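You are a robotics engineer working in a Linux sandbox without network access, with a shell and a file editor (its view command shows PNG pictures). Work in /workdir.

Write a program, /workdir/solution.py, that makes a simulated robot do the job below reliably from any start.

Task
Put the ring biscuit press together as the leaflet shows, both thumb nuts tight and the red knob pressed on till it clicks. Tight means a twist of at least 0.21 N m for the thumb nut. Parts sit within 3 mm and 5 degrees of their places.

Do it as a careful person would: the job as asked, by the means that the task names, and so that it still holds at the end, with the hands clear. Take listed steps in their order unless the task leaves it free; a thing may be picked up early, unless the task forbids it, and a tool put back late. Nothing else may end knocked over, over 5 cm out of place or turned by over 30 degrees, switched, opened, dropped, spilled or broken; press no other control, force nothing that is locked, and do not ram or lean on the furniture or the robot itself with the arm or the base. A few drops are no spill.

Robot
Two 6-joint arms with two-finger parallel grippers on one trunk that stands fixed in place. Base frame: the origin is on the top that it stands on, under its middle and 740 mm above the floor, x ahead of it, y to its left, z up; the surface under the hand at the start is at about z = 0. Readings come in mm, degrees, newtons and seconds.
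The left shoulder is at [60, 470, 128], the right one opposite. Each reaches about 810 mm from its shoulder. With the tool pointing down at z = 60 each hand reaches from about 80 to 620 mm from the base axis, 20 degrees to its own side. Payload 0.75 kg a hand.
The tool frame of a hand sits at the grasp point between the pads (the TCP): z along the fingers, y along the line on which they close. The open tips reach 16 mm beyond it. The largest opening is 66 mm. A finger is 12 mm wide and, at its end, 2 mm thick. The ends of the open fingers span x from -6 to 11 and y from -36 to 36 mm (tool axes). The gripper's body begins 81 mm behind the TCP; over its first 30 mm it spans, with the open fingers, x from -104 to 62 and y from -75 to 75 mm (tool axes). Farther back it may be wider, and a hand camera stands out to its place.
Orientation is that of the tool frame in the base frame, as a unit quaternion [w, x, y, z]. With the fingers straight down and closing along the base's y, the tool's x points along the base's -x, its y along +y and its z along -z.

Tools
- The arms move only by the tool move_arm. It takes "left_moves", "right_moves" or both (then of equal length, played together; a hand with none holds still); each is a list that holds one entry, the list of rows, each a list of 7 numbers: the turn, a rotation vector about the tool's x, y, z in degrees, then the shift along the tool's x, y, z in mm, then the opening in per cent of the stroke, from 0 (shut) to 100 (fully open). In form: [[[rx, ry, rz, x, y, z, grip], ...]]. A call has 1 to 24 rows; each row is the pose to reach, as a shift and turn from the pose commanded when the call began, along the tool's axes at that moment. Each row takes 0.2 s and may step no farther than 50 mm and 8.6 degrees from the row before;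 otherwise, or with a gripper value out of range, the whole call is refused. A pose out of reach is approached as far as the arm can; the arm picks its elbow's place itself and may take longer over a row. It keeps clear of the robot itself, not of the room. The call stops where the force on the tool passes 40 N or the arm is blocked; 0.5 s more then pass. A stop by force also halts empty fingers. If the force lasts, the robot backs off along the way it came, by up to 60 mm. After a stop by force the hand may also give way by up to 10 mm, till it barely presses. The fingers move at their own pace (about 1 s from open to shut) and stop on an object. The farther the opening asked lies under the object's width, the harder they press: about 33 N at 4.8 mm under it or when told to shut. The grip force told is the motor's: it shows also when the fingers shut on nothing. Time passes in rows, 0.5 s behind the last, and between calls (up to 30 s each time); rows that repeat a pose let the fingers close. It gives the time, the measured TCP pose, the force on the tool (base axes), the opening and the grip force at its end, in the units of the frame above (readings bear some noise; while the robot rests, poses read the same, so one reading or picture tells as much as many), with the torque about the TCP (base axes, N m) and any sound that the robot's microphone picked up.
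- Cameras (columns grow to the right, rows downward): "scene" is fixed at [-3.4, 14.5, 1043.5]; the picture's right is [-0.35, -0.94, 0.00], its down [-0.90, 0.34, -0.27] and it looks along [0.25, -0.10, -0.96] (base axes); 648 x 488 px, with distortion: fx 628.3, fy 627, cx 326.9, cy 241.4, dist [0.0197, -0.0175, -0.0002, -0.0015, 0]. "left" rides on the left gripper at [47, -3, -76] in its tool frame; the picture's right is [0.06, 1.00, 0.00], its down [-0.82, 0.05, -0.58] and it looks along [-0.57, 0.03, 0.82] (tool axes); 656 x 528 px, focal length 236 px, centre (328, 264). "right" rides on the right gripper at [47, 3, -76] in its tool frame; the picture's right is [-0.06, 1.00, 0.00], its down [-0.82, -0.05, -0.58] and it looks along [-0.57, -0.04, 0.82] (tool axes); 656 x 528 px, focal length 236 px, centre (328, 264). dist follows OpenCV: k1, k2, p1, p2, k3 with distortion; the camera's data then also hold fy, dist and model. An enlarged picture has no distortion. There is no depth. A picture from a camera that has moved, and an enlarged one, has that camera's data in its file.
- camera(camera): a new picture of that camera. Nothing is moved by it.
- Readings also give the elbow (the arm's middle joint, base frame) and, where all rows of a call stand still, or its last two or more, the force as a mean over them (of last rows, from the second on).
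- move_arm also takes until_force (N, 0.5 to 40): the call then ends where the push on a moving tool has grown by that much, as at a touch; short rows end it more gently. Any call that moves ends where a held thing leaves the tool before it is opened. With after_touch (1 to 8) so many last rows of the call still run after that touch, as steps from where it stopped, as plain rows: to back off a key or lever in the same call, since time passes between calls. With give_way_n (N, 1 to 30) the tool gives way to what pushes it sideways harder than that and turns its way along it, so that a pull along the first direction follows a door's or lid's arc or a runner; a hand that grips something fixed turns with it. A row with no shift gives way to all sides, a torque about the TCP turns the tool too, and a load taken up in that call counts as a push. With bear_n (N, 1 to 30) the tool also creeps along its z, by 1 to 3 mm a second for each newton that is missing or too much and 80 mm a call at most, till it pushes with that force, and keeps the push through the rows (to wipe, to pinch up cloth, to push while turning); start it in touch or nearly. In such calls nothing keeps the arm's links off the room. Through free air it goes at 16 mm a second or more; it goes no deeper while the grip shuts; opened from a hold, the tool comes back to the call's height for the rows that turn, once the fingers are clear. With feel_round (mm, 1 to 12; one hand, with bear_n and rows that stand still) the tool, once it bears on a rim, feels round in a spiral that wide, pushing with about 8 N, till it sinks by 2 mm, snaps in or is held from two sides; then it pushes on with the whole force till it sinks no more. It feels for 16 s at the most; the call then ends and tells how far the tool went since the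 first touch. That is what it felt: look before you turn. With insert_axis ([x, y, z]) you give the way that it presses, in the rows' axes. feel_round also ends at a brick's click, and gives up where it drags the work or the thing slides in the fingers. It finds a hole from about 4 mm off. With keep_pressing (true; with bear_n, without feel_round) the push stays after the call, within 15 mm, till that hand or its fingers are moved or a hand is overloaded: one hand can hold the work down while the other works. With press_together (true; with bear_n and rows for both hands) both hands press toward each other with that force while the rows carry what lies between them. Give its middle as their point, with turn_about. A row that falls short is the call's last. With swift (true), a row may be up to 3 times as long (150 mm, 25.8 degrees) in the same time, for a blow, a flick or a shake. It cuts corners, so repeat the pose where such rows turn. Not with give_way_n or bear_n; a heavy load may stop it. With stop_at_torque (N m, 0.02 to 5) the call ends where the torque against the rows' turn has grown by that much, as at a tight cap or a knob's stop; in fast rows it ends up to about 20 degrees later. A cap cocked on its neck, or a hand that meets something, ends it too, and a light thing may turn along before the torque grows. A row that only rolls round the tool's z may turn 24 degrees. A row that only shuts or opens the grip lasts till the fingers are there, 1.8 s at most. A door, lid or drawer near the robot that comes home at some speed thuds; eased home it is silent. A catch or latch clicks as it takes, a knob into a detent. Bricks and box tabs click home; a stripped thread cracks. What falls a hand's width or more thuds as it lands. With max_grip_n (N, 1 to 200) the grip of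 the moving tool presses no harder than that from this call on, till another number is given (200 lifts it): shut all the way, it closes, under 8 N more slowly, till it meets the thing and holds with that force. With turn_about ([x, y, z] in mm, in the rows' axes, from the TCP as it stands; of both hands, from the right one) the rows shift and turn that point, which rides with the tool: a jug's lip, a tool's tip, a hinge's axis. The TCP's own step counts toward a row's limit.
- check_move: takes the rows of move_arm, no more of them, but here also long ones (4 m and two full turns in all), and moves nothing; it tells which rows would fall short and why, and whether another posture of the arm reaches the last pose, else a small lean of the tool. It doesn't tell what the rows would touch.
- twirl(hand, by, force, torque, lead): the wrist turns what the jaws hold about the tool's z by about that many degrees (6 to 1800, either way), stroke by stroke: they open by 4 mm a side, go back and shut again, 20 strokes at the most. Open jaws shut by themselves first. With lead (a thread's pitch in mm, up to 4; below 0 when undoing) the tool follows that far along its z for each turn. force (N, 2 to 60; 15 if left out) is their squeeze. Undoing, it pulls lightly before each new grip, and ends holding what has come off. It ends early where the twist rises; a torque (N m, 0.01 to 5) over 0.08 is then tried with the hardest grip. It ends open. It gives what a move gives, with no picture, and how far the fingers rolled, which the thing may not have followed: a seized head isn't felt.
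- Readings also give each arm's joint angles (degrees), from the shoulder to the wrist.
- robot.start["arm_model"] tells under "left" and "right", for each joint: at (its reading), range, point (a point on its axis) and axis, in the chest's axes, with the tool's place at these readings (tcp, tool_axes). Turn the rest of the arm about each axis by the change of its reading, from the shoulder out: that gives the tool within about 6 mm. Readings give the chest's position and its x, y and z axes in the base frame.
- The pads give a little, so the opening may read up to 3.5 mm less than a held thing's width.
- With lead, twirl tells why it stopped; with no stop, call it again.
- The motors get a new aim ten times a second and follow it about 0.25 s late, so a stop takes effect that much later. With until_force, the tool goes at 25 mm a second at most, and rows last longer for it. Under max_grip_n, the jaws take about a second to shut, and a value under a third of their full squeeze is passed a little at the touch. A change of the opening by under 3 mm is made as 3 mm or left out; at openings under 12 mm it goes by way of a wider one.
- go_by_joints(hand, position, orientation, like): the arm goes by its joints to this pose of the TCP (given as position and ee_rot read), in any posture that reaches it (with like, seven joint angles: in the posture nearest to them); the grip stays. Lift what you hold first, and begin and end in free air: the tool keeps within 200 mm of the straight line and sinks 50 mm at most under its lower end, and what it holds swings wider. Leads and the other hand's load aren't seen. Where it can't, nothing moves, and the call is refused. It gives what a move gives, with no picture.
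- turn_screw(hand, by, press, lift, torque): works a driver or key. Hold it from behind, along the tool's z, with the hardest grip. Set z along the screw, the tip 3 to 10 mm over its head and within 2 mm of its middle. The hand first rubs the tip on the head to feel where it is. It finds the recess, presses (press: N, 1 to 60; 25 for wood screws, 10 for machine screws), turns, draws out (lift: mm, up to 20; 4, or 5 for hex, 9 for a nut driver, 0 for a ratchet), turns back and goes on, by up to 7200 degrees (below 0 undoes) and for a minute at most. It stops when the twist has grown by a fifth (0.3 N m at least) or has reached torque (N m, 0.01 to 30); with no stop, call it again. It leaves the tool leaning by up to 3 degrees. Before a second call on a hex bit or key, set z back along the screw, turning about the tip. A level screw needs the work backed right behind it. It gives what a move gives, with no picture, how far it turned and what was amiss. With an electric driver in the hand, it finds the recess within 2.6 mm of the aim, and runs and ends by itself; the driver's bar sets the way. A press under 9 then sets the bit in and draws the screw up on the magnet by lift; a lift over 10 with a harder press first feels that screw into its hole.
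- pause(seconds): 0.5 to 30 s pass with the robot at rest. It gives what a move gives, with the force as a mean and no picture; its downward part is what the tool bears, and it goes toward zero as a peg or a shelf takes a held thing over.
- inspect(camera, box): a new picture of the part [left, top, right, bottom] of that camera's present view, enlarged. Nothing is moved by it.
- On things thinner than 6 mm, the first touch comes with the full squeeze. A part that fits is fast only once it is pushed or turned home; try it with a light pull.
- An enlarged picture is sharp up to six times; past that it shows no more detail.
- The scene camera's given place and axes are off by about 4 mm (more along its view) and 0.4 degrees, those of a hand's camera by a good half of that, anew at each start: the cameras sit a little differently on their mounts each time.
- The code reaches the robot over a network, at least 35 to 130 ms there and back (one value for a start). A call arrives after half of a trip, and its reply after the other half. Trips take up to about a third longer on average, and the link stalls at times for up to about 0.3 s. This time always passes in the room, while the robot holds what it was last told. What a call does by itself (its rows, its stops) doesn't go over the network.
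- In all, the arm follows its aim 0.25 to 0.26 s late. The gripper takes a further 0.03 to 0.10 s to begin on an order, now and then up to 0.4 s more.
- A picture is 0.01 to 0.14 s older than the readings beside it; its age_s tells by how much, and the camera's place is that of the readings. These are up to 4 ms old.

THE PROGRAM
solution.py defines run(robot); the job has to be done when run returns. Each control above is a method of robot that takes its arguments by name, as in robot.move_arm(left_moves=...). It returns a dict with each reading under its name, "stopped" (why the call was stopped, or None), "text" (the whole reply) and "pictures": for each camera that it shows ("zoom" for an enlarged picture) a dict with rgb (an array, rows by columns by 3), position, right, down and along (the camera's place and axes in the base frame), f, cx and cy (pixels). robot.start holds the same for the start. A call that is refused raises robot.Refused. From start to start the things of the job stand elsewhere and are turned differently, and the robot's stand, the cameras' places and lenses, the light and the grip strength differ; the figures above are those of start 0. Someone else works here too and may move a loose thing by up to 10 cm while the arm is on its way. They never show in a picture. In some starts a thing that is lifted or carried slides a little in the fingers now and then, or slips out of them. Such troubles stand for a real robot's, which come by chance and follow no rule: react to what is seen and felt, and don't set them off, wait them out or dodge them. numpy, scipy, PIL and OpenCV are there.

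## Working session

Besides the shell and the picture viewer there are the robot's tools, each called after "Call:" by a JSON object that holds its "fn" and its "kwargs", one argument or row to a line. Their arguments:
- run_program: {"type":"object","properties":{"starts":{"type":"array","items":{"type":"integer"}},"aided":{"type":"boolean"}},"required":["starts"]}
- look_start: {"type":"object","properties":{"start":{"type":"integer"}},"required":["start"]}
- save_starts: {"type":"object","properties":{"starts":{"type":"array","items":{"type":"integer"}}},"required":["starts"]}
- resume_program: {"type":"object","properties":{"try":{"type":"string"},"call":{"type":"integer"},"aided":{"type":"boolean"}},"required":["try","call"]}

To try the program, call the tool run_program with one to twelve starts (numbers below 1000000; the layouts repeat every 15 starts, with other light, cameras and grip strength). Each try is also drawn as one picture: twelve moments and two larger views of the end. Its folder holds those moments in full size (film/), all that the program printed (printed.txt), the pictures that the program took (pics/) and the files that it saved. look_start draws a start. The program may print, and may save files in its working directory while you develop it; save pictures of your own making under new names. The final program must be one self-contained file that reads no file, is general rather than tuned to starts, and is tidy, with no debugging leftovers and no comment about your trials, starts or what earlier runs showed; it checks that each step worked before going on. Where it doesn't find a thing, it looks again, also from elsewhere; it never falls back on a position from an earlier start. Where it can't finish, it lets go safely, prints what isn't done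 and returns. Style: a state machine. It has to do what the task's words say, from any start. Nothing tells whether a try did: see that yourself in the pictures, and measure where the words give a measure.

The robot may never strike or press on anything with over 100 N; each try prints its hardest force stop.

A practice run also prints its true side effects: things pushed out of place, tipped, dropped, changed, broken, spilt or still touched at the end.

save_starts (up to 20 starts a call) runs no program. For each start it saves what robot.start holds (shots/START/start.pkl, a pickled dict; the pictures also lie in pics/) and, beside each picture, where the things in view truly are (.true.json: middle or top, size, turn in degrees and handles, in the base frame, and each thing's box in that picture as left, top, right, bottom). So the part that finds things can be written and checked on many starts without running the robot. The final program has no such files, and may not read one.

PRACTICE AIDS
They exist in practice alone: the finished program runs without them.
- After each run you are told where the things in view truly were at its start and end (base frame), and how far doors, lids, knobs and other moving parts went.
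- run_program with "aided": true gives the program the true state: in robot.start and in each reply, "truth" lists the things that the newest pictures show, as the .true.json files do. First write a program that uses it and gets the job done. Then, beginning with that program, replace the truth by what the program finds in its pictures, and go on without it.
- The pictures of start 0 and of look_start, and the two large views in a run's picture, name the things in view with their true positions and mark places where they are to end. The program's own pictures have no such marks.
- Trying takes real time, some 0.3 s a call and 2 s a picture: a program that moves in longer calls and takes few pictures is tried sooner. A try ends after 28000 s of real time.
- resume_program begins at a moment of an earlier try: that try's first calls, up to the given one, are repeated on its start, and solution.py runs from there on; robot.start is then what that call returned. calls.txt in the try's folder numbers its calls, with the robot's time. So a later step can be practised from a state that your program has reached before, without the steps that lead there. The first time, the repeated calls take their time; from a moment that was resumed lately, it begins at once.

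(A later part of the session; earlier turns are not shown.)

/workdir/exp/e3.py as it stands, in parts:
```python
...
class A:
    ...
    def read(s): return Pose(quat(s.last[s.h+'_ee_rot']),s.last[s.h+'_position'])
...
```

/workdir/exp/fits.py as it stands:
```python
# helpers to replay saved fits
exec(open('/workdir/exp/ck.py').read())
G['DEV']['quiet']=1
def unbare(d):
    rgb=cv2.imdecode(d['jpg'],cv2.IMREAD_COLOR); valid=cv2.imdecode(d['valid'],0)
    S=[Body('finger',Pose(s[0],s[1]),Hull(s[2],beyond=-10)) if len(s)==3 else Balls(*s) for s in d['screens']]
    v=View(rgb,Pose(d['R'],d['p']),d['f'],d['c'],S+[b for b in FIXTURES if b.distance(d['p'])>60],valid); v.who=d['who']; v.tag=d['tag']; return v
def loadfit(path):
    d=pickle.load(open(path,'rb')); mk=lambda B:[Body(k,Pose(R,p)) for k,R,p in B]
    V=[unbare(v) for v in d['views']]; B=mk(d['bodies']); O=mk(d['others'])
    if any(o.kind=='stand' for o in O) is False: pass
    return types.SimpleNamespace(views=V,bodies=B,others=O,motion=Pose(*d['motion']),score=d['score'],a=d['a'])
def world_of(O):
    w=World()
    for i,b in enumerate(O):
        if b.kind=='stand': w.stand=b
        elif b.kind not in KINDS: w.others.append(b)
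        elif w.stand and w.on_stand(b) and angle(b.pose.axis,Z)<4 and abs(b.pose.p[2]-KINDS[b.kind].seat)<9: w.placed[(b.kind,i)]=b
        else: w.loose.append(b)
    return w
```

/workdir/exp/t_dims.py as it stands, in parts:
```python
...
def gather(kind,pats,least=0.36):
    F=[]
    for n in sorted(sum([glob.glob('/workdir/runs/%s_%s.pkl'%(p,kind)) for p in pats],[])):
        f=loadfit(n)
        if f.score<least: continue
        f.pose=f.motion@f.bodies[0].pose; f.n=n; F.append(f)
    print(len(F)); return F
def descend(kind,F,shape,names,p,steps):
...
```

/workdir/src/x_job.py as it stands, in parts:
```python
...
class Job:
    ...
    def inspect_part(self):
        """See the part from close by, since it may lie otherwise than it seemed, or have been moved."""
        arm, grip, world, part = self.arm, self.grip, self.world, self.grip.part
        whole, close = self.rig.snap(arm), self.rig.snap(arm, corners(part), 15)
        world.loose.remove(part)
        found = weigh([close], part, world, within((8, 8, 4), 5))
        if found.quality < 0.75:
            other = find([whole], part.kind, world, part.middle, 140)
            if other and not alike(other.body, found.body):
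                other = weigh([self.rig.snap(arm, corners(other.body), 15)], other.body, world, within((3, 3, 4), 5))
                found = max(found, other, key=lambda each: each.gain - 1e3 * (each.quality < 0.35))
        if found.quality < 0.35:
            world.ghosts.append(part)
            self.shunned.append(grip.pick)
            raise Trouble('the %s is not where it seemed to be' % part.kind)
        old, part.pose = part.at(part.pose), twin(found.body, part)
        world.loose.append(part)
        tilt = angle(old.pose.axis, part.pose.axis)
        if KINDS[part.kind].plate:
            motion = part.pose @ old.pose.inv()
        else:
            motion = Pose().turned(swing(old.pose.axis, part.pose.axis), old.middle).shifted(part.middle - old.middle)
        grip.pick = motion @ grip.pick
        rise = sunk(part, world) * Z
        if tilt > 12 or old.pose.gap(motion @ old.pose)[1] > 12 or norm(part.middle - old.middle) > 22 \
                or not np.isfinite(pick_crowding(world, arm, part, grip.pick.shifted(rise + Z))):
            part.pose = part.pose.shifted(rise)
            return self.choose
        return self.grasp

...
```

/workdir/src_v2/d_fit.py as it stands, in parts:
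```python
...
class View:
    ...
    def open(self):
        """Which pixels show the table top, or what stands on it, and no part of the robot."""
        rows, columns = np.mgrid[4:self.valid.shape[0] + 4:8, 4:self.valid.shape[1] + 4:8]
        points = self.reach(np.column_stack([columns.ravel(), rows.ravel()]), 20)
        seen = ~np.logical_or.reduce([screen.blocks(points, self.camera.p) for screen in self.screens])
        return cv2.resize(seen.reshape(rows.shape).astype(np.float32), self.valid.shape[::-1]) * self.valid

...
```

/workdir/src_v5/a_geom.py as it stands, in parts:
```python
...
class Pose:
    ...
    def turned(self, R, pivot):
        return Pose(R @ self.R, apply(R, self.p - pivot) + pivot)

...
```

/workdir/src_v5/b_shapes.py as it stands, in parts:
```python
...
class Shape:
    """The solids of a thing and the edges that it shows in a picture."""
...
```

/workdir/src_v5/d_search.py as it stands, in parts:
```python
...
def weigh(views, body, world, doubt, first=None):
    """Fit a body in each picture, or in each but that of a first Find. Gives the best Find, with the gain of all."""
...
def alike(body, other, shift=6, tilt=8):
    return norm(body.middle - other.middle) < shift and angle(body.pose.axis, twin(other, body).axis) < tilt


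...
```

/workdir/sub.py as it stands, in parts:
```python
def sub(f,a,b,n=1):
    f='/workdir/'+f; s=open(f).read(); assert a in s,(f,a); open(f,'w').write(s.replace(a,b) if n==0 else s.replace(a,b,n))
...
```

View /workdir/m.png

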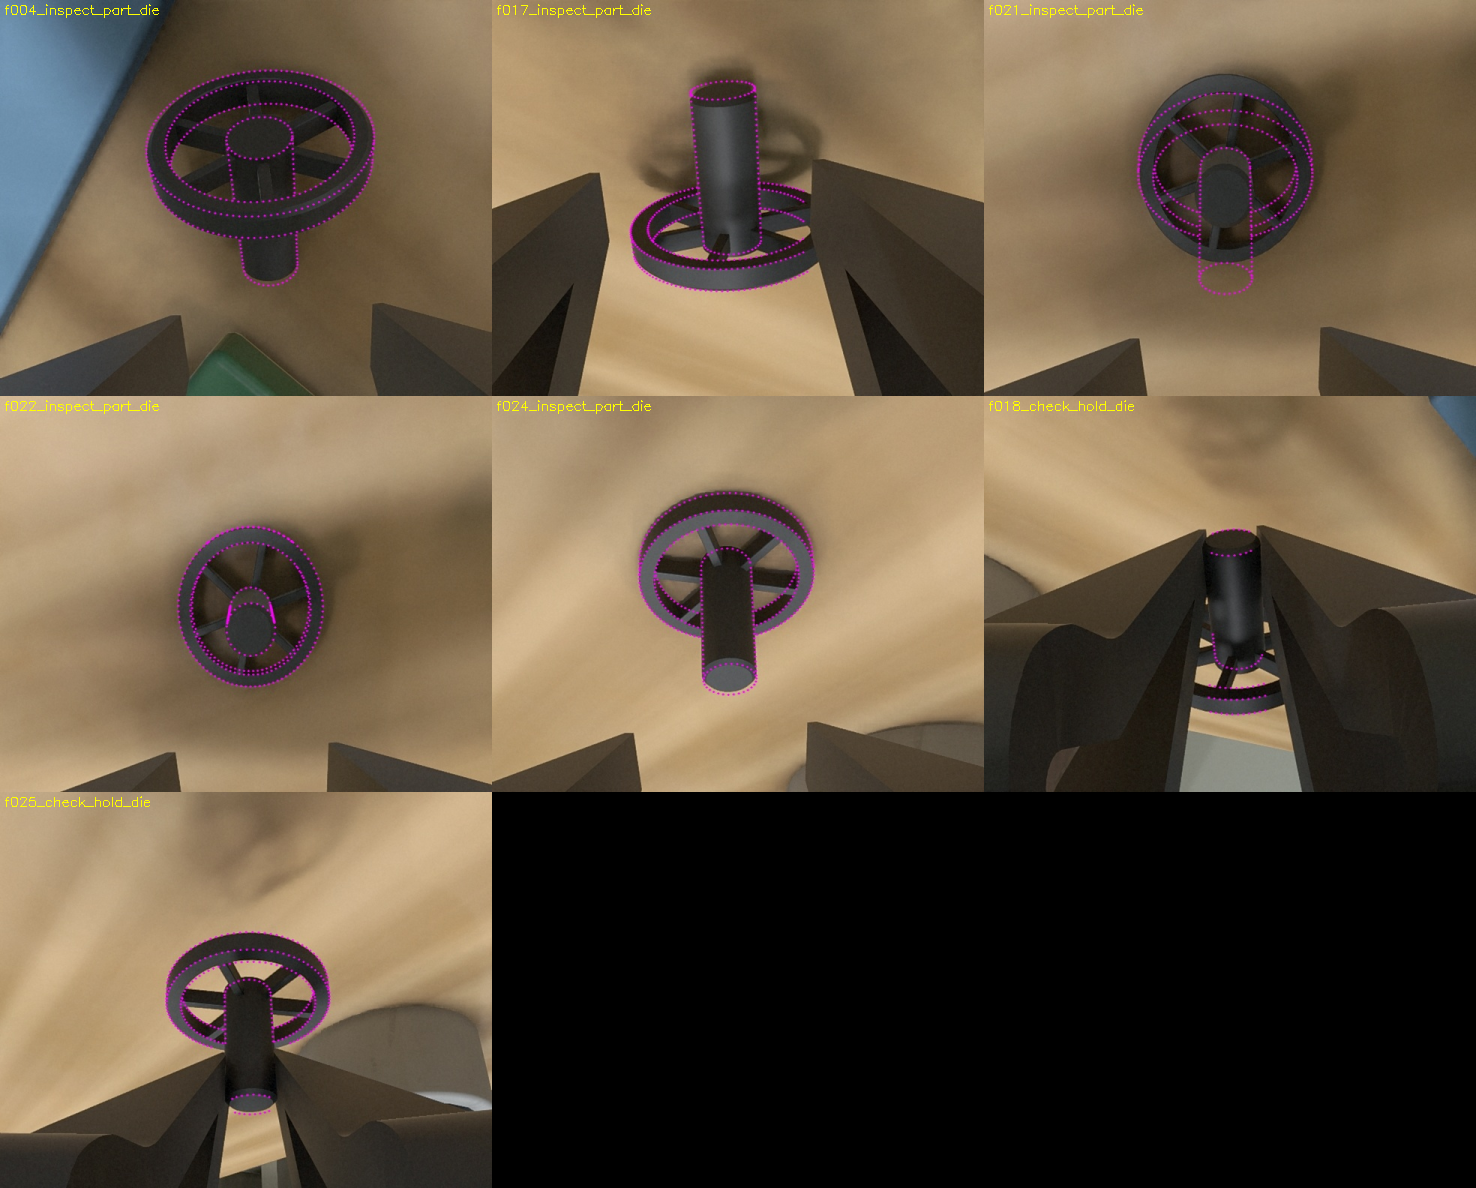

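```bash
cd /workdir && export OMP_NUM_THREADS=1 OPENBLAS_NUM_THREADS=1 && cat > exp/t_dims_die.py <<'E'
exec(open('/workdir/exp/t_dims.py').read())
F=gather('die',['035*/f*_inspect_part','035*/f*_check_hold','033*10[2-6]/f*_inspect_part','033*10[2-6]/f*_check_hold','034*13[0-3]/f*_inspect_part'])
def shape(ri,ro,h,rs,L,z0): return Shape().turned([(ri,0),(ro,0),(ro,h),(ri,h)]).turned([(0,z0),(rs,z0),(rs,L),(0,L)])
descend('die',F,shape,'ri ro h rs L z0',(16.6,20,4.4,5.8,30,0),(0.4,0.2,0.1))
E
time timeout 400 python exp/t_dims_die.py
```

```text
23
[0.69 0.66 0.61 0.63 0.63 0.61 0.68 0.61 0.68 0.63 0.58 0.61 0.61 0.61 0.64 0.68 0.65 0.44 0.6  0.67 0.66 0.62 0.61]
[0.69 0.67 0.62 0.64 0.63 0.61 0.63 0.61 0.66 0.63 0.58 0.61 0.62 0.61 0.64 0.68 0.65 0.45 0.6  0.67 0.66 0.62 0.61] 0.6250718771469823
0.4 ri=16.60 ro=20.00 h=4.00 rs=5.80 L=29.60 z0=0.00 0.627
0.2 ri=16.60 ro=20.00 h=4.00 rs=6.00 L=29.80 z0=0.00 0.645
0.1 ri=16.70 ro=20.10 h=4.00 rs=6.00 L=30.00 z0=-0.10 0.656
[0.7  0.7  0.65 0.63 0.64 0.68 0.69 0.68 0.71 0.7  0.6  0.66 0.66 0.63 0.68 0.72 0.69 0.36 0.6  0.63 0.74 0.67 0.66]
[1, 1, 0, 0, 0, 0, 0, 0, 1, 1, 21, 0, 19, 19, 0, 1, 1, 119, 119, 115, 0, 0, 1]
real	0m23.533s
user	0m23.267s
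sys	0m0.236s
```

```bash
cd /workdir && python - <<'E'
from sub import *
sub('src/x_job.py','''            if other and not alike(other.body, found.body):
                other = weigh(''','''            if other and alike(other.body, found.body):
                found.quality = max(found.quality, other.quality)
            elif other:
                other = weigh(''')
E
./build.sh dev && awk 'length>120' src/[a-x]_*.py; export OMP_NUM_THREADS=1 OPENBLAS_NUM_THREADS=1; sed -n 1,60p exp/mock.py
```

```text
# kinematic dry run with faked vision: python exp/mock.py LAYOUT...
import sys,os,pickle,json,time,glob,types
D='/tmp/mock%s'%os.environ.get('MOCKD','')
os.makedirs(D,exist_ok=True); os.chdir(D)
for f in glob.glob('*'): os.remove(f)
mod=types.ModuleType('sol'); sys.modules['sol']=mod; G=mod.__dict__
SRC=os.environ.get('MOCKS','/workdir/solution.py'); exec(compile(open(SRC).read(),SRC,'exec'),G)
globals().update({k:G[k] for k in('np','Pose','rot','rotvec','Rotation','quaternion_matrix','camera_pose','KINDS','Fit','norm','joints_for','SHOULDERS','Body','Z','DEV','Job')})
class Mock:
    class Refused(Exception): pass
    def __init__(s,n):
        s.start=pickle.load(open(f'/workdir/shots/{n%15}/start.pkl','rb'))
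        s.t=0; s.pics=0; s.n=n
        if os.path.exists(f'/workdir/worlds/{n}.pkl'): s.B=[Body(k,Pose(R,p)) for k,R,p in pickle.load(open(f'/workdir/worlds/{n}.pkl','rb'))]
        else:
            T=[]
            for c in('scene','left','right'):
                for t in json.load(open(f'/workdir/shots/{n}/pics/000_{c}.true.json'))['things']:
                    if t['name'] in G['NAMES'] and not any(t['centre']==u['centre'] for u in T): T.append(t)
            s.B=[G['truth_body'](t) for t in T]
        s.P={h:Pose(quaternion_matrix(s.start[h+'_ee_rot']),s.start[h+'_position']) for h in('left','right')}; s.w={h:66. for h in s.P}
        s.M={h:s.P[h].inv()@camera_pose(s.start['pictures'][h]) for h in s.P}
    def reply(s):
        r=dict(stopped=None,text='',clock=s.t); job=DEV['job']
        for h,P in s.P.items():
            q=Rotation.from_matrix(P.R).as_quat(); r.update({h+'_position':list(P.p),h+'_ee_rot':[q[3],*q[:3]],h+'_grip_width':s.w[h],h+'_force':[0,0,0],h+'_joint angles':[0]*7,h+'_ft_torque':[0,0,0.3*(DEV['state']=='tighten')]})
        if DEV['state']=='press_knob': r['heard']='snap'
        return r
    def move_arm(s,left_moves=None,right_moves=None,swift=False,**kw):
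        for h,m in(('left',left_moves),('right',right_moves)):
            if not m: continue
            rows=m[0]; assert 1<=len(rows)<=24; last=Pose(); k=3 if swift else 1
            for r in rows:
                T=Pose(rot(r[:3]),r[3:6]); d,a=last.gap(T); last=T
                assert d<=50*k and a<=8.6*k,(d,a)
            s.P[h]=s.P[h]@last; w=rows[-1][6]*0.66; job=DEV['job']
            s.w[h]=w if w>0 else 27 if DEV['state'] in('spin','tighten') else KINDS[job.grip.part.kind].width
            s.t+=0.2*len(rows)+0.6
        return s.reply()
    def go_by_joints(s,**kw): G['log']('GO_BY_JOINTS'); return s.reply()
    def inspect(s,camera,box):
        p=dict(s.start['pictures'][camera]); s.pics+=1
        if camera!='scene':
            C=s.P[camera]@s.M[camera]; p.update(position=C.p,right=C.R[:,0],down=C.R[:,1],along=C.R[:,2])
        return dict(pictures=dict(zoom=p))
fake=lambda views,bodies,*a,**k:Fit(Pose(),0.8,300,np.eye(6)*0.1,bodies[0].middle)
G['locate']=G['refine']=fake; G['Arm'].PLAY=np.full(6,1e-3)
G['relocate']=lambda v,b,o,d,g,e:e
G['weigh']=lambda views,body,*a,**k:types.SimpleNamespace(body=body,quality=0.9,gain=3)
G['CHECKPOINTS']=('choose',)
def find_stand(self,views):
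    self.world.stand=self.world.stand or [b for b in m.B if b.kind=='stand'][0]; return True
def take_stock(self,views):
    if not self.world.others:
        self.world.loose=[b for b in m.B if b.kind in KINDS]; self.world.others=[b for b in m.B if b.kind in('board','leaflet')]; G['against_truth'](self.world)
Job.find_stand=find_stand; Job.take_stock=take_stock
_init=Job.__init__
def init(self,r): DEV['job']=self; _init(self,r)
Job.__init__=init
if os.environ.get('MOCKX'): exec(open(os.environ['MOCKX']).read(),G)
```

```bash
cd /workdir && export OMP_NUM_THREADS=1 OPENBLAS_NUM_THREADS=1; (MOCKD=a timeout 200 python exp/mock.py 2 2>&1 | tail -3 & MOCKD=b timeout 200 python exp/mock.py 10 2>&1 | tail -3; wait)
```

```text
A nut is tight: the twist was read as 0.30 N m.
The press is put together.
start 2 sim 632 pics 107 calls 406 cpu 48 done 12
A nut is tight: the twist was read as 0.30 N m.
The press is put together.
start 10 sim 646 pics 109 calls 414 cpu 71 done 12
```

Call:
{"fn": "run_program", "kwargs": {
  "starts": [110,111,112,115,116,117,118,119,120,121,122,124],
  "aided": false
}}

```text
start 110: the program ran to its end; ended at 920 s after 487 calls; force stops 0; side effects: none; picture: runs/036_start110/film.png
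truly, at the start (base frame, mm): press stand middle [307.0, 62.0, 100.0], turned -90.0 degrees; catch dish middle [153.0, -106.0, 9.0], turned 97.0 degrees; wide yoke middle [285.0, 370.0, 13.0], turned 53.0 degrees; die cup middle [247.0, -190.0, 20.0], turned -90.0 degrees; ring die middle [247.0, -260.0, 23.0], turned -90.0 degrees; dough barrel middle [324.0, -109.0, 52.0], turned 140.0 degrees; plunger middle [310.0, -203.0, 72.0], turned 23.0 degrees; spacer sleeve middle [391.0, 387.0, 51.0], turned -101.0 degrees; spacer sleeve middle [380.0, 328.0, 51.0], turned -101.0 degrees; narrow bridge middle [247.0, 237.0, 14.0], turned 172.0 degrees; thumb nut middle [375.0, 278.0, 16.0], turned 79.0 degrees; thumb nut middle [353.0, 227.0, 16.0], turned 79.0 degrees; palm knob middle [457.0, -177.0, 21.0], turned -97.0 degrees; draining board middle [307.0, -180.0, 8.0], turned -90.0 degrees; press leaflet middle [581.0, 89.0, 133.0], turned -89.0 degrees; peg board middle [303.0, 328.0, 14.0], turned -101.0 degrees
truly, at the end (base frame, mm): press stand middle [307.0, 62.0, 100.0], turned -90.0 degrees; catch dish middle [307.0, 62.0, 28.0], turned 50.0 degrees; wide yoke middle [308.0, 63.0, 80.0], turned -90.0 degrees; die cup middle [307.0, 63.0, 83.0], turned -80.0 degrees; dough barrel middle [307.0, 63.0, 124.0], turned 155.0 degrees; plunger middle [307.0, 62.0, 169.0], turned 7.0 degrees; spacer sleeve middle [307.0, 124.0, 127.0], turned -132.0 degrees; spacer sleeve middle [307.0, 0.0, 127.0], turned -122.0 degrees; narrow bridge middle [308.0, 62.0, 176.0], turned 90.0 degrees; thumb nut middle [307.0, 124.0, 190.0], turned 73.0 degrees; thumb nut middle [307.0, 0.0, 190.0], turned 67.0 degrees; palm knob middle [307.0, 62.0, 237.0], turned -113.0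 degrees; tea towel middle [320.0, -477.0, 22.0], its own corners [[342.0, -392.0, 1.0], [265.0, -500.0, 1.0], [273.0, -562.0, 15.0], [410.0, -421.0, 1.0]], 23% lying open; peg board middle [303.0, 327.0, 14.0], turned -101.0 degrees; draining board middle [307.0, -180.0, 8.0], turned -90.0 degrees
Trouble at the dish: the dish is not where it seemed to be
A nut is tight: the twist was read as 0.54 N m.
A nut is tight: the twist was read as 0.40 N m.
The press is put together.

start 111: the program ran to its end; ended at 953 s after 480 calls; force stops 0; side effects: none; picture: runs/036_start111/film.png
truly, at the start (base frame, mm): press stand middle [307.0, 70.0, 100.0], turned -90.0 degrees; catch dish middle [247.0, -110.0, 17.0], turned -90.0 degrees; wide yoke middle [199.0, 231.0, 12.0], turned 164.0 degrees; die cup middle [247.0, -190.0, 20.0], turned -90.0 degrees; ring die middle [233.0, -316.0, 15.0], turned 4.0 degrees; dough barrel middle [398.0, -101.0, 52.0], turned -63.0 degrees; plunger middle [410.0, -193.0, 72.0], turned -171.0 degrees; spacer sleeve middle [382.0, 395.0, 51.0], turned -90.0 degrees; spacer sleeve middle [382.0, 335.0, 51.0], turned -90.0 degrees; narrow bridge middle [267.0, 444.0, 13.0], turned 70.0 degrees; thumb nut middle [245.0, 335.0, 16.0], turned 81.0 degrees; thumb nut middle [375.0, 230.0, 16.0], turned 90.0 degrees; palm knob middle [337.0, -180.0, 24.0], turned 90.0 degrees; draining board middle [307.0, -180.0, 8.0], turned -90.0 degrees; peg board middle [307.0, 320.0, 14.0], turned -90.0 degrees; press leaflet middle [576.0, 48.0, 133.0], turned -89.0 degrees
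truly, at the end (base frame, mm): press stand middle [307.0, 70.0, 100.0], turned -90.0 degrees; catch dish middle [308.0, 70.0, 28.0], turned -68.0 degrees; wide yoke middle [307.0, 70.0, 80.0], turned 90.0 degrees; die cup middle [307.0, 71.0, 83.0], turned 152.0 degrees; dough barrel middle [307.0, 71.0, 124.0], turned 16.0 degrees; plunger middle [307.0, 71.0, 169.0], turned -166.0 degrees; spacer sleeve middle [307.0, 8.0, 127.0], turned -71.0 degrees; spacer sleeve middle [307.0, 132.0, 127.0], turned -127.0 degrees; narrow bridge middle [307.0, 70.0, 176.0], turned -90.0 degrees; thumb nut middle [307.0, 8.0, 190.0], turned 89.0 degrees; thumb nut middle [307.0, 132.0, 190.0], turned 38.0 degrees; palm knob middle [307.0, 71.0, 237.0], turned 83.0 degrees; tea towel middle [320.0, -477.0, 22.0], its own corners [[342.0, -392.0, 1.0], [265.0, -500.0, 1.0], [273.0, -562.0, 15.0], [410.0, -421.0, 1.0]], 23% lying open; peg board middle [307.0, 320.0, 14.0], turned -90.0 degrees; draining board middle [307.0, -180.0, 8.0], turned -90.0 degrees
A nut is tight: the twist was read as 0.35 N m.
A nut is tight: the twist was read as 0.35 N m.
The press is put together.

start 112: the program ran to its end; ended at 1479 s after 1057 calls; force stops 0; side effects: none; picture: runs/036_start112/film.png
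truly, at the start (base frame, mm): press stand middle [313.0, 26.0, 100.0], turned -89.0 degrees; catch dish middle [247.0, -160.0, 17.0], turned -90.0 degrees; wide yoke middle [207.0, 344.0, 13.0], turned -60.0 degrees; die cup middle [247.0, -240.0, 20.0], turned -90.0 degrees; ring die middle [112.0, -151.0, 15.0], turned -178.0 degrees; dough barrel middle [408.0, -226.0, 52.0], turned -72.0 degrees; plunger middle [272.0, -338.0, 72.0], turned -147.0 degrees; spacer sleeve middle [387.0, 348.0, 51.0], turned -91.0 degrees; spacer sleeve middle [386.0, 288.0, 51.0], turned -91.0 degrees; narrow bridge middle [305.0, 283.0, 14.0], turned -92.0 degrees; thumb nut middle [221.0, 177.0, 16.0], turned 132.0 degrees; thumb nut middle [301.0, 173.0, 16.0], turned -21.0 degrees; palm knob middle [325.0, -193.0, 24.0], turned 64.0 degrees; draining board middle [307.0, -230.0, 8.0], turned -90.0 degrees; press leaflet middle [581.0, 15.0, 133.0], turned -90.0 degrees; peg board middle [310.0, 275.0, 14.0], turned -91.0 degrees
truly, at the end (base frame, mm): press stand middle [313.0, 26.0, 100.0], turned -89.0 degrees; catch dish middle [313.0, 26.0, 28.0], turned -53.0 degrees; wide yoke middle [207.0, 344.0, 13.0], turned -60.0 degrees; die cup middle [247.0, -240.0, 20.0], turned -90.0 degrees; ring die middle [112.0, -151.0, 15.0], turned -178.0 degrees; dough barrel middle [408.0, -226.0, 52.0], turned -72.0 degrees; plunger middle [272.0, -338.0, 72.0], turned -147.0 degrees; spacer sleeve middle [387.0, 348.0, 51.0], turned -91.0 degrees; spacer sleeve middle [386.0, 288.0, 51.0], turned -91.0 degrees; narrow bridge middle [305.0, 283.0, 14.0], turned -92.0 degrees; thumb nut middle [221.0, 177.0, 16.0], turned 132.0 degrees; thumb nut middle [301.0, 173.0, 16.0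], turned -21.0 degrees; palm knob middle [325.0, -193.0, 24.0], turned 64.0 degrees; tea towel middle [320.0, -527.0, 22.0], its own corners [[342.0, -442.0, 1.0], [265.0, -550.0, 1.0], [273.0, -612.0, 15.0], [410.0, -471.0, 1.0]], 23% lying open; peg board middle [310.0, 275.0, 14.0], turned -91.0 degrees; draining board middle [307.0, -230.0, 8.0], turned -90.0 degrees
Trouble at the yoke: the yoke is not where it seemed to be
Trouble at the yoke: it is not found, or not to be had
Trouble at the yoke: it is not found, or not to be had
Trouble at the yoke: it is not found, or not to be had
Trouble at the yoke: it is not found, or not to be had
No way to take the yoke is seen.
Trouble at the yoke: it is not found, or not to be had
Trouble at the yoke: it is not found, or not to be had
Not done: yoke, cup, die, barrel, plunger, sleeve, sleeve, bridge, nut, nut, knob.

start 115: the program ran to its end; ended at 1009 s after 511 calls; force stops 0; side effects: none; picture: runs/036_start115/film.png
truly, at the start (base frame, mm): press stand middle [317.0, 51.0, 100.0], turned -91.0 degrees; catch dish middle [243.0, -109.0, 17.0], turned -91.0 degrees; wide yoke middle [213.0, 354.0, 13.0], turned -93.0 degrees; die cup middle [241.0, -189.0, 20.0], turned -91.0 degrees; ring die middle [237.0, -298.0, 21.0], turned 179.0 degrees; dough barrel middle [323.0, -131.0, 52.0], turned 139.0 degrees; plunger middle [507.0, -201.0, 12.0], turned 80.0 degrees; spacer sleeve middle [359.0, 406.0, 51.0], turned -93.0 degrees; spacer sleeve middle [355.0, 346.0, 51.0], turned -93.0 degrees; narrow bridge middle [291.0, 350.0, 14.0], turned -93.0 degrees; thumb nut middle [271.0, 238.0, 16.0], turned -41.0 degrees; thumb nut middle [399.0, 226.0, 14.0], turned -91.0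 degrees; palm knob middle [429.0, -64.0, 16.0], turned -25.0 degrees; draining board middle [301.0, -181.0, 8.0], turned -91.0 degrees; peg board middle [280.0, 335.0, 14.0], turned -93.0 degrees; press leaflet middle [579.0, 84.0, 133.0], turned -89.0 degrees
truly, at the end (base frame, mm): press stand middle [317.0, 51.0, 100.0], turned -91.0 degrees; catch dish middle [317.0, 51.0, 28.0], turned -58.0 degrees; wide yoke middle [318.0, 51.0, 80.0], turned 89.0 degrees; die cup middle [317.0, 51.0, 83.0], turned -85.0 degrees; dough barrel middle [317.0, 51.0, 124.0], turned 140.0 degrees; plunger middle [317.0, 51.0, 169.0], turned 107.0 degrees; spacer sleeve middle [316.0, -12.0, 127.0], turned -84.0 degrees; spacer sleeve middle [318.0, 113.0, 127.0], turned -133.0 degrees; narrow bridge middle [317.0, 51.0, 176.0], turned -91.0 degrees; thumb nut middle [318.0, 113.0, 190.0], turned -45.0 degrees; thumb nut middle [316.0, -11.0, 190.0], turned -166.0 degrees; palm knob middle [317.0, 51.0, 237.0], turned -27.0 degrees; tea towel middle [320.0, -477.0, 22.0], its own corners [[342.0, -392.0, 1.0], [265.0, -500.0, 1.0], [273.0, -562.0, 15.0], [410.0, -421.0, 1.0]], 23% lying open; peg board middle [280.0, 335.0, 14.0], turned -93.0 degrees; draining board middle [301.0, -181.0, 8.0], turned -91.0 degrees
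A nut is tight: the twist was read as 0.48 N m.
A nut is tight: the twist was read as 0.47 N m.
The press is put together.

start 116: the program ran to its end; ended at 953 s after 487 calls; force stops 0; side effects: none; picture: runs/036_start116/film.png
truly, at the start (base frame, mm): press stand middle [261.0, 42.0, 100.0], turned -85.0 degrees; catch dish middle [197.0, -160.0, 17.0], turned -90.0 degrees; wide yoke middle [159.0, 249.0, 13.0], turned -124.0 degrees; die cup middle [197.0, -240.0, 20.0], turned -90.0 degrees; ring die middle [185.0, -351.0, 20.0], turned -49.0 degrees; dough barrel middle [354.0, -197.0, 52.0], turned 10.0 degrees; plunger middle [315.0, -136.0, 72.0], turned 20.0 degrees; spacer sleeve middle [332.0, 345.0, 51.0], turned -90.0 degrees; spacer sleeve middle [332.0, 285.0, 51.0], turned -90.0 degrees; narrow bridge middle [269.0, 386.0, 13.0], turned -91.0 degrees; thumb nut middle [376.0, 191.0, 11.0], turned 104.0 degrees; thumb nut middle [377.0, 361.0, 9.0], turned -130.0 degrees; palm knob middle [267.0, -321.0, 24.0], turned 124.0 degrees; press leaflet middle [527.0, 20.0, 133.0], turned -90.0 degrees; draining board middle [257.0, -230.0, 8.0], turned -90.0 degrees; peg board middle [257.0, 270.0, 14.0], turned -90.0 degrees
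truly, at the end (base frame, mm): press stand middle [261.0, 42.0, 100.0], turned -85.0 degrees; catch dish middle [261.0, 43.0, 28.0], turned 163.0 degrees; wide yoke middle [261.0, 42.0, 80.0], turned -85.0 degrees; die cup middle [261.0, 42.0, 83.0], turned 157.0 degrees; dough barrel middle [261.0, 43.0, 124.0], turned 38.0 degrees; plunger middle [261.0, 43.0, 169.0], turned 39.0 degrees; spacer sleeve middle [266.0, -20.0, 127.0], turned -142.0 degrees; spacer sleeve middle [255.0, 104.0, 127.0], turned -101.0 degrees; narrow bridge middle [261.0, 42.0, 176.0], turned -85.0 degrees; thumb nut middle [256.0, 104.0, 190.0], turned -7.0 degrees; thumb nut middle [266.0, -20.0, 190.0], turned -10.0 degrees; palm knob middle [262.0, 43.0, 237.0], turned 109.0 degrees; tea towel middle [270.0, -527.0, 22.0], its own corners [[292.0, -442.0, 1.0], [215.0, -550.0, 1.0], [223.0, -612.0, 15.0], [360.0, -471.0, 1.0]], 23% lying open; peg board middle [257.0, 270.0, 14.0], turned -90.0 degrees; draining board middle [257.0, -230.0, 8.0], turned -90.0 degrees
A nut is tight: the twist was read as 0.45 N m.
A nut is tight: the twist was read as 0.42 N m.
The press is put together.

start 117: the program ran to its end; ended at 900 s after 465 calls; force stops 0; side effects: none; picture: runs/036_start117/film.png
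truly, at the start (base frame, mm): press stand middle [266.0, 14.0, 100.0], turned -89.0 degrees; catch dish middle [195.0, -160.0, 17.0], turned -90.0 degrees; wide yoke middle [136.0, 285.0, 12.0], turned 111.0 degrees; die cup middle [196.0, -240.0, 20.0], turned -90.0 degrees; ring die middle [196.0, -310.0, 23.0], turned -90.0 degrees; dough barrel middle [298.0, -125.0, 52.0], turned -35.0 degrees; plunger middle [363.0, -270.0, 72.0], turned 149.0 degrees; spacer sleeve middle [332.0, 345.0, 51.0], turned -90.0 degrees; spacer sleeve middle [332.0, 285.0, 51.0], turned -90.0 degrees; narrow bridge middle [267.0, 285.0, 14.0], turned -90.0 degrees; thumb nut middle [225.0, 174.0, 16.0], turned -139.0 degrees; palm knob middle [266.0, -306.0, 24.0], turned -3.0 degrees; draining board middle [255.0, -229.0, 8.0], turned -90.0 degrees; press leaflet middle [527.0, 20.0, 133.0], turned -90.0 degrees; tea towel middle [270.0, -527.0, 22.0], its own corners [[292.0, -442.0, 1.0], [215.0, -550.0, 1.0], [223.0, -612.0, 15.0], [360.0, -471.0, 1.0]], 23% lying open; peg board middle [257.0, 270.0, 14.0], turned -90.0 degrees
truly, at the end (base frame, mm): press stand middle [266.0, 14.0, 100.0], turned -89.0 degrees; catch dish middle [266.0, 14.0, 28.0], turned -71.0 degrees; wide yoke middle [266.0, 14.0, 80.0], turned -89.0 degrees; die cup middle [266.0, 15.0, 83.0], turned 161.0 degrees; dough barrel middle [266.0, 15.0, 124.0], turned -25.0 degrees; plunger middle [267.0, 15.0, 169.0], turned 178.0 degrees; spacer sleeve middle [265.0, 75.0, 127.0], turned -102.0 degrees; spacer sleeve middle [267.0, -49.0, 127.0], turned -113.0 degrees; narrow bridge middle [266.0, 14.0, 176.0], turned -89.0 degrees; thumb nut middle [267.0, -48.0, 190.0], turned 142.0 degrees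; thumb nut middle [264.0, 76.0, 190.0], turned -127.0 degrees; palm knob middle [267.0, 15.0, 237.0], turned -7.0 degrees; tea towel middle [270.0, -527.0, 22.0], its own corners [[292.0, -442.0, 1.0], [215.0, -550.0, 1.0], [223.0, -612.0, 15.0], [360.0, -471.0, 1.0]], 23% lying open; peg board middle [257.0, 270.0, 14.0], turned -90.0 degrees; draining board middle [255.0, -229.0, 8.0], turned -90.0 degrees
A nut is tight: the twist was read as 0.35 N m.
A nut is tight: the twist was read as 0.39 N m.
The press is put together.

start 118: the program ran to its end; ended at 957 s after 526 calls; force stops 0; side effects: none; picture: runs/036_start118/film.png
truly, at the start (base frame, mm): press stand middle [358.0, 72.0, 100.0], turned 161.0 degrees; catch dish middle [153.0, -101.0, 9.0], turned 39.0 degrees; wide yoke middle [239.0, 416.0, 13.0], turned -81.0 degrees; die cup middle [247.0, -190.0, 20.0], turned -90.0 degrees; ring die middle [240.0, -315.0, 15.0], turned 45.0 degrees; dough barrel middle [465.0, -71.0, 42.0], turned -149.0 degrees; plunger middle [408.0, -180.0, 72.0], turned -108.0 degrees; spacer sleeve middle [379.0, 394.0, 51.0], turned -91.0 degrees; spacer sleeve middle [378.0, 334.0, 51.0], turned -91.0 degrees; narrow bridge middle [322.0, 308.0, 14.0], turned -87.0 degrees; thumb nut middle [233.0, 223.0, 16.0], turned 51.0 degrees; thumb nut middle [407.0, 280.0, 16.0], turned 46.0 degrees; palm knob middle [411.0, -284.0, 24.0], turned 70.0 degrees; draining board middle [307.0, -180.0, 8.0], turned -90.0 degrees; press leaflet middle [578.0, 70.0, 133.0], turned -90.0 degrees; peg board middle [303.0, 320.0, 14.0], turned -91.0 degrees
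truly, at the end (base frame, mm): press stand middle [358.0, 72.0, 100.0], turned 162.0 degrees; catch dish middle [359.0, 72.0, 28.0], turned 99.0 degrees; wide yoke middle [358.0, 72.0, 80.0], turned 162.0 degrees; die cup middle [358.0, 72.0, 82.0], turned -4.0 degrees; dough barrel middle [358.0, 73.0, 124.0], turned -83.0 degrees; plunger middle [359.0, 73.0, 169.0], turned -73.0 degrees; spacer sleeve middle [417.0, 52.0, 127.0], turned -151.0 degrees; spacer sleeve middle [299.0, 91.0, 127.0], turned -134.0 degrees; narrow bridge middle [358.0, 73.0, 176.0], turned -18.0 degrees; thumb nut middle [299.0, 92.0, 190.0], turned -1.0 degrees; thumb nut middle [417.0, 53.0, 190.0], turned -68.0 degrees; palm knob middle [359.0, 73.0, 237.0], turned 140.0 degrees; tea towel middle [320.0, -477.0, 22.0], its own corners [[342.0, -392.0, 1.0], [265.0, -500.0, 1.0], [273.0, -562.0, 15.0], [410.0, -421.0, 1.0]], 23% lying open; peg board middle [303.0, 320.0, 14.0], turned -91.0 degrees; draining board middle [307.0, -180.0, 8.0], turned -90.0 degrees
A nut is tight: the twist was read as 0.42 N m.
A nut is tight: the twist was read as 0.36 N m.
The press is put together.

start 119: the program ran to its end; ended at 942 s after 479 calls; force stops 0; side effects: none; picture: runs/036_start119/film.png
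truly, at the start (base frame, mm): press stand middle [307.0, 20.0, 100.0], turned -90.0 degrees; catch dish middle [247.0, -160.0, 17.0], turned -90.0 degrees; wide yoke middle [224.0, 318.0, 13.0], turned 93.0 degrees; die cup middle [247.0, -240.0, 20.0], turned -90.0 degrees; ring die middle [244.0, -367.0, 15.0], turned -158.0 degrees; dough barrel middle [361.0, -123.0, 52.0], turned -44.0 degrees; plunger middle [408.0, -326.0, 72.0], turned 51.0 degrees; spacer sleeve middle [372.0, 327.0, 51.0], turned -95.0 degrees; spacer sleeve middle [368.0, 267.0, 51.0], turned -95.0 degrees; narrow bridge middle [303.0, 272.0, 14.0], turned -95.0 degrees; thumb nut middle [378.0, 206.0, 16.0], turned 103.0 degrees; thumb nut middle [430.0, 152.0, 8.0], turned 141.0 degrees; palm knob middle [456.0, -230.0, 21.0], turned 37.0 degrees; draining board middle [307.0, -230.0, 8.0], turned -90.0 degrees; press leaflet middle [577.0, 20.0, 133.0], turned -90.0 degrees; peg board middle [292.0, 258.0, 14.0], turned -95.0 degrees
truly, at the end (base frame, mm): press stand middle [308.0, 20.0, 100.0], turned -90.0 degrees; catch dish middle [307.0, 20.0, 28.0], turned -63.0 degrees; wide yoke middle [308.0, 20.0, 80.0], turned -90.0 degrees; die cup middle [308.0, 20.0, 83.0], turned -79.0 degrees; dough barrel middle [308.0, 19.0, 124.0], turned -32.0 degrees; plunger middle [309.0, 20.0, 169.0], turned 74.0 degrees; spacer sleeve middle [307.0, -42.0, 127.0], turned -54.0 degrees; spacer sleeve middle [308.0, 81.0, 127.0], turned -124.0 degrees; narrow bridge middle [308.0, 19.0, 176.0], turned -90.0 degrees; thumb nut middle [308.0, 82.0, 190.0], turned -123.0 degrees; thumb nut middle [307.0, -42.0, 190.0], turned 79.0 degrees; palm knob middle [309.0, 20.0, 237.0], turned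 -70.0 degrees; tea towel middle [320.0, -527.0, 22.0], its own corners [[342.0, -442.0, 1.0], [265.0, -550.0, 1.0], [273.0, -612.0, 15.0], [410.0, -471.0, 1.0]], 23% lying open; peg board middle [291.0, 258.0, 14.0], turned -94.0 degrees; draining board middle [307.0, -230.0, 8.0], turned -90.0 degrees
A nut is tight: the twist was read as 0.43 N m.
A nut is tight: the twist was read as 0.42 N m.
The press is put together.

start 120: the program ran to its end; ended at 1074 s after 568 calls; force stops 0; side effects: none; picture: runs/036_start120/film.png
truly, at the start (base frame, mm): press stand middle [353.0, -16.0, 100.0], turned -3.0 degrees; catch dish middle [232.0, -221.0, 17.0], turned -88.0 degrees; wide yoke middle [213.0, 261.0, 13.0], turned -80.0 degrees; die cup middle [236.0, -301.0, 20.0], turned -88.0 degrees; ring die middle [239.0, -371.0, 23.0], turned -88.0 degrees; dough barrel middle [403.0, -260.0, 52.0], turned 73.0 degrees; plunger middle [371.0, -97.0, 23.0], turned -6.0 degrees; spacer sleeve middle [364.0, 267.0, 51.0], turned -89.0 degrees; spacer sleeve middle [365.0, 207.0, 51.0], turned -89.0 degrees; narrow bridge middle [300.0, 206.0, 14.0], turned -89.0 degrees; thumb nut middle [431.0, 219.0, 8.0], turned -6.0 degrees; thumb nut middle [395.0, 108.0, 16.0], turned 163.0 degrees; palm knob middle [391.0, -370.0, 24.0], turned -174.0 degrees; draining board middle [295.0, -288.0, 8.0], turned -88.0 degrees; peg board middle [290.0, 191.0, 14.0], turned -89.0 degrees; press leaflet middle [577.0, -30.0, 133.0], turned -90.0 degrees
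truly, at the end (base frame, mm): press stand middle [353.0, -16.0, 100.0], turned -3.0 degrees; catch dish middle [354.0, -17.0, 28.0], turned 13.0 degrees; wide yoke middle [353.0, -16.0, 80.0], turned 177.0 degrees; die cup middle [354.0, -16.0, 83.0], turned 29.0 degrees; dough barrel middle [354.0, -16.0, 124.0], turned 44.0 degrees; plunger middle [353.0, -16.0, 169.0], turned -1.0 degrees; spacer sleeve middle [416.0, -20.0, 127.0], turned -107.0 degrees; spacer sleeve middle [291.0, -13.0, 127.0], turned -99.0 degrees; narrow bridge middle [354.0, -17.0, 176.0], turned -3.0 degrees; thumb nut middle [415.0, -19.0, 190.0], turned -48.0 degrees; thumb nut middle [292.0, -14.0, 190.0], turned 112.0 degrees; palm knob middle [353.0, -16.0, 237.0], turned -115.0 degrees; draining board middle [295.0, -288.0, 8.0], turned -88.0 degrees; tea towel middle [320.0, -577.0, 22.0], its own corners [[342.0, -492.0, 1.0], [265.0, -600.0, 1.0], [273.0, -662.0, 15.0], [410.0, -521.0, 1.0]], 23% lying open; peg board middle [290.0, 191.0, 14.0], turned -89.0 degrees
A nut is tight: the twist was read as 0.46 N m.
A nut is tight: the twist was read as 0.44 N m.
The press is put together.

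start 121: the program ran to its end; ended at 958 s after 484 calls; force stops 0; side effects: none; picture: runs/036_start121/film.png
truly, at the start (base frame, mm): press stand middle [257.0, -44.0, 100.0], turned -89.0 degrees; catch dish middle [161.0, -202.0, 17.0], turned 74.0 degrees; wide yoke middle [135.0, 232.0, 11.0], turned 104.0 degrees; die cup middle [187.0, -290.0, 20.0], turned -87.0 degrees; ring die middle [191.0, -360.0, 23.0], turned -87.0 degrees; dough barrel middle [345.0, -284.0, 52.0], turned -178.0 degrees; plunger middle [420.0, -185.0, 49.0], turned 88.0 degrees; spacer sleeve middle [332.0, 295.0, 51.0], turned -90.0 degrees; spacer sleeve middle [332.0, 235.0, 51.0], turned -90.0 degrees; narrow bridge middle [249.0, 224.0, 14.0], turned -88.0 degrees; thumb nut middle [381.0, 197.0, 8.0], turned -101.0 degrees; thumb nut middle [373.0, 96.0, 8.0], turned 105.0 degrees; palm knob middle [270.0, -358.0, 24.0], turned -132.0 degrees; draining board middle [247.0, -276.0, 8.0], turned -87.0 degrees; tea towel middle [270.0, -577.0, 22.0], its own corners [[292.0, -492.0, 1.0], [215.0, -600.0, 1.0], [223.0, -662.0, 15.0], [360.0, -521.0, 1.0]], 23% lying open; peg board middle [257.0, 220.0, 14.0], turned -90.0 degrees
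truly, at the end (base frame, mm): press stand middle [257.0, -44.0, 100.0], turned -89.0 degrees; catch dish middle [257.0, -43.0, 28.0], turned 92.0 degrees; wide yoke middle [257.0, -44.0, 80.0], turned -88.0 degrees; die cup middle [257.0, -44.0, 83.0], turned -77.0 degrees; dough barrel middle [258.0, -43.0, 124.0], turned -152.0 degrees; plunger middle [258.0, -44.0, 169.0], turned 66.0 degrees; spacer sleeve middle [258.0, -106.0, 127.0], turned -153.0 degrees; spacer sleeve middle [256.0, 18.0, 127.0], turned -121.0 degrees; narrow bridge middle [258.0, -45.0, 176.0], turned -89.0 degrees; thumb nut middle [258.0, -106.0, 190.0], turned 159.0 degrees; thumb nut middle [256.0, 18.0, 190.0], turned 33.0 degrees; palm knob middle [258.0, -44.0, 237.0], turned -126.0 degrees; tea towel middle [270.0, -577.0, 22.0], its own corners [[292.0, -492.0, 1.0], [215.0, -600.0, 1.0], [223.0, -662.0, 15.0], [360.0, -521.0, 1.0]], 23% lying open; draining board middle [247.0, -276.0, 8.0], turned -87.0 degrees; peg board middle [257.0, 220.0, 14.0], turned -90.0 degrees
A nut is tight: the twist was read as 0.42 N m.
A nut is tight: the twist was read as 0.37 N m.
The press is put together.

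start 122: the program ran to its end; ended at 1078 s after 548 calls; force stops 0; side effects: none; picture: runs/036_start122/film.png
truly, at the start (base frame, mm): press stand middle [310.0, -1.0, 100.0], turned -42.0 degrees; catch dish middle [64.0, -160.0, 9.0], turned 71.0 degrees; wide yoke middle [180.0, 209.0, 13.0], turned 92.0 degrees; die cup middle [197.0, -240.0, 20.0], turned -90.0 degrees; ring die middle [197.0, -310.0, 23.0], turned -90.0 degrees; dough barrel middle [353.0, -146.0, 52.0], turned 155.0 degrees; plunger middle [293.0, -246.0, 72.0], turned -61.0 degrees; spacer sleeve middle [332.0, 345.0, 51.0], turned -90.0 degrees; spacer sleeve middle [332.0, 285.0, 51.0], turned -90.0 degrees; narrow bridge middle [267.0, 285.0, 14.0], turned -90.0 degrees; thumb nut middle [275.0, 167.0, 16.0], turned 23.0 degrees; thumb nut middle [362.0, 170.0, 16.0], turned -30.0 degrees; palm knob middle [432.0, -234.0, 16.0], turned 93.0 degrees; press leaflet middle [527.0, 20.0, 133.0], turned -90.0 degrees; draining board middle [257.0, -230.0, 8.0], turned -90.0 degrees; peg board middle [257.0, 270.0, 14.0], turned -90.0 degrees
truly, at the end (base frame, mm): press stand middle [310.0, -1.0, 100.0], turned -42.0 degrees; catch dish middle [310.0, -1.0, 28.0], turned -100.0 degrees; wide yoke middle [310.0, -2.0, 80.0], turned -42.0 degrees; die cup middle [310.0, -2.0, 83.0], turned -151.0 degrees; dough barrel middle [310.0, -1.0, 124.0], turned -138.0 degrees; plunger middle [311.0, -1.0, 169.0], turned -85.0 degrees; spacer sleeve middle [264.0, 40.0, 127.0], turned -99.0 degrees; spacer sleeve middle [356.0, -42.0, 127.0], turned 108.0 degrees; narrow bridge middle [310.0, -1.0, 176.0], turned -42.0 degrees; thumb nut middle [264.0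, 40.0, 190.0], turned -32.0 degrees; thumb nut middle [356.0, -43.0, 190.0], turned -52.0 degrees; palm knob middle [311.0, -1.0, 237.0], turned 105.0 degrees; tea towel middle [270.0, -527.0, 22.0], its own corners [[292.0, -442.0, 1.0], [215.0, -550.0, 1.0], [223.0, -612.0, 15.0], [360.0, -471.0, 1.0]], 23% lying open; peg board middle [257.0, 270.0, 14.0], turned -90.0 degrees; draining board middle [257.0, -230.0, 8.0], turned -90.0 degrees
A nut is tight: the twist was read as 0.40 N m.
A nut is tight: the twist was read as 0.37 N m.
The press is put together.

start 124: the program ran to its end; ended at 955 s after 486 calls; force stops 0; side effects: none; picture: runs/036_start124/film.png
truly, at the start (base frame, mm): press stand middle [257.0, -30.0, 100.0], turned -90.0 degrees; catch dish middle [193.0, -214.0, 17.0], turned -93.0 degrees; wide yoke middle [152.0, 244.0, 13.0], turned -55.0 degrees; die cup middle [188.0, -293.0, 20.0], turned -93.0 degrees; ring die middle [184.0, -363.0, 23.0], turned -93.0 degrees; dough barrel middle [279.0, -469.0, 21.0], turned 174.0 degrees; plunger middle [350.0, -282.0, 72.0], turned 137.0 degrees; spacer sleeve middle [328.0, 329.0, 51.0], turned -88.0 degrees; spacer sleeve middle [331.0, 269.0, 51.0], turned -88.0 degrees; narrow bridge middle [266.0, 266.0, 14.0], turned -88.0 degrees; thumb nut middle [375.0, 244.0, 12.0], turned 168.0 degrees; thumb nut middle [305.0, 133.0, 11.0], turned 147.0 degrees; palm knob middle [370.0, -373.0, 19.0], turned 39.0 degrees; press leaflet middle [528.0, 6.0, 133.0], turned -90.0 degrees; draining board middle [249.0, -287.0, 8.0], turned -93.0 degrees; peg board middle [257.0, 251.0, 14.0], turned -88.0 degrees
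truly, at the end (base frame, mm): press stand middle [257.0, -30.0, 100.0], turned -90.0 degrees; catch dish middle [257.0, -30.0, 28.0], turned -48.0 degrees; wide yoke middle [257.0, -30.0, 80.0], turned 90.0 degrees; die cup middle [257.0, -30.0, 83.0], turned -66.0 degrees; dough barrel middle [256.0, -30.0, 124.0], turned 56.0 degrees; plunger middle [256.0, -30.0, 169.0], turned 142.0 degrees; spacer sleeve middle [257.0, -92.0, 127.0], turned -149.0 degrees; spacer sleeve middle [257.0, 32.0, 127.0], turned -97.0 degrees; narrow bridge middle [257.0, -30.0, 176.0], turned -90.0 degrees; thumb nut middle [257.0, -92.0, 190.0], turned 64.0 degrees; thumb nut middle [257.0, 32.0, 190.0], turned -173.0 degrees; palm knob middle [256.0, -29.0, 237.0], turned 117.0 degrees; tea towel middle [271.0, -578.0, 21.0], its own corners [[292.0, -493.0, 1.0], [215.0, -600.0, 1.0], [223.0, -662.0, 15.0], [361.0, -521.0, 1.0]], 23% lying open; draining board middle [249.0, -287.0, 8.0], turned -93.0 degrees; peg board middle [256.0, 251.0, 14.0], turned -87.0 degrees
A nut is tight: the twist was read as 0.43 N m.
A nut is tight: the twist was read as 0.44 N m.
The press is put together.
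```

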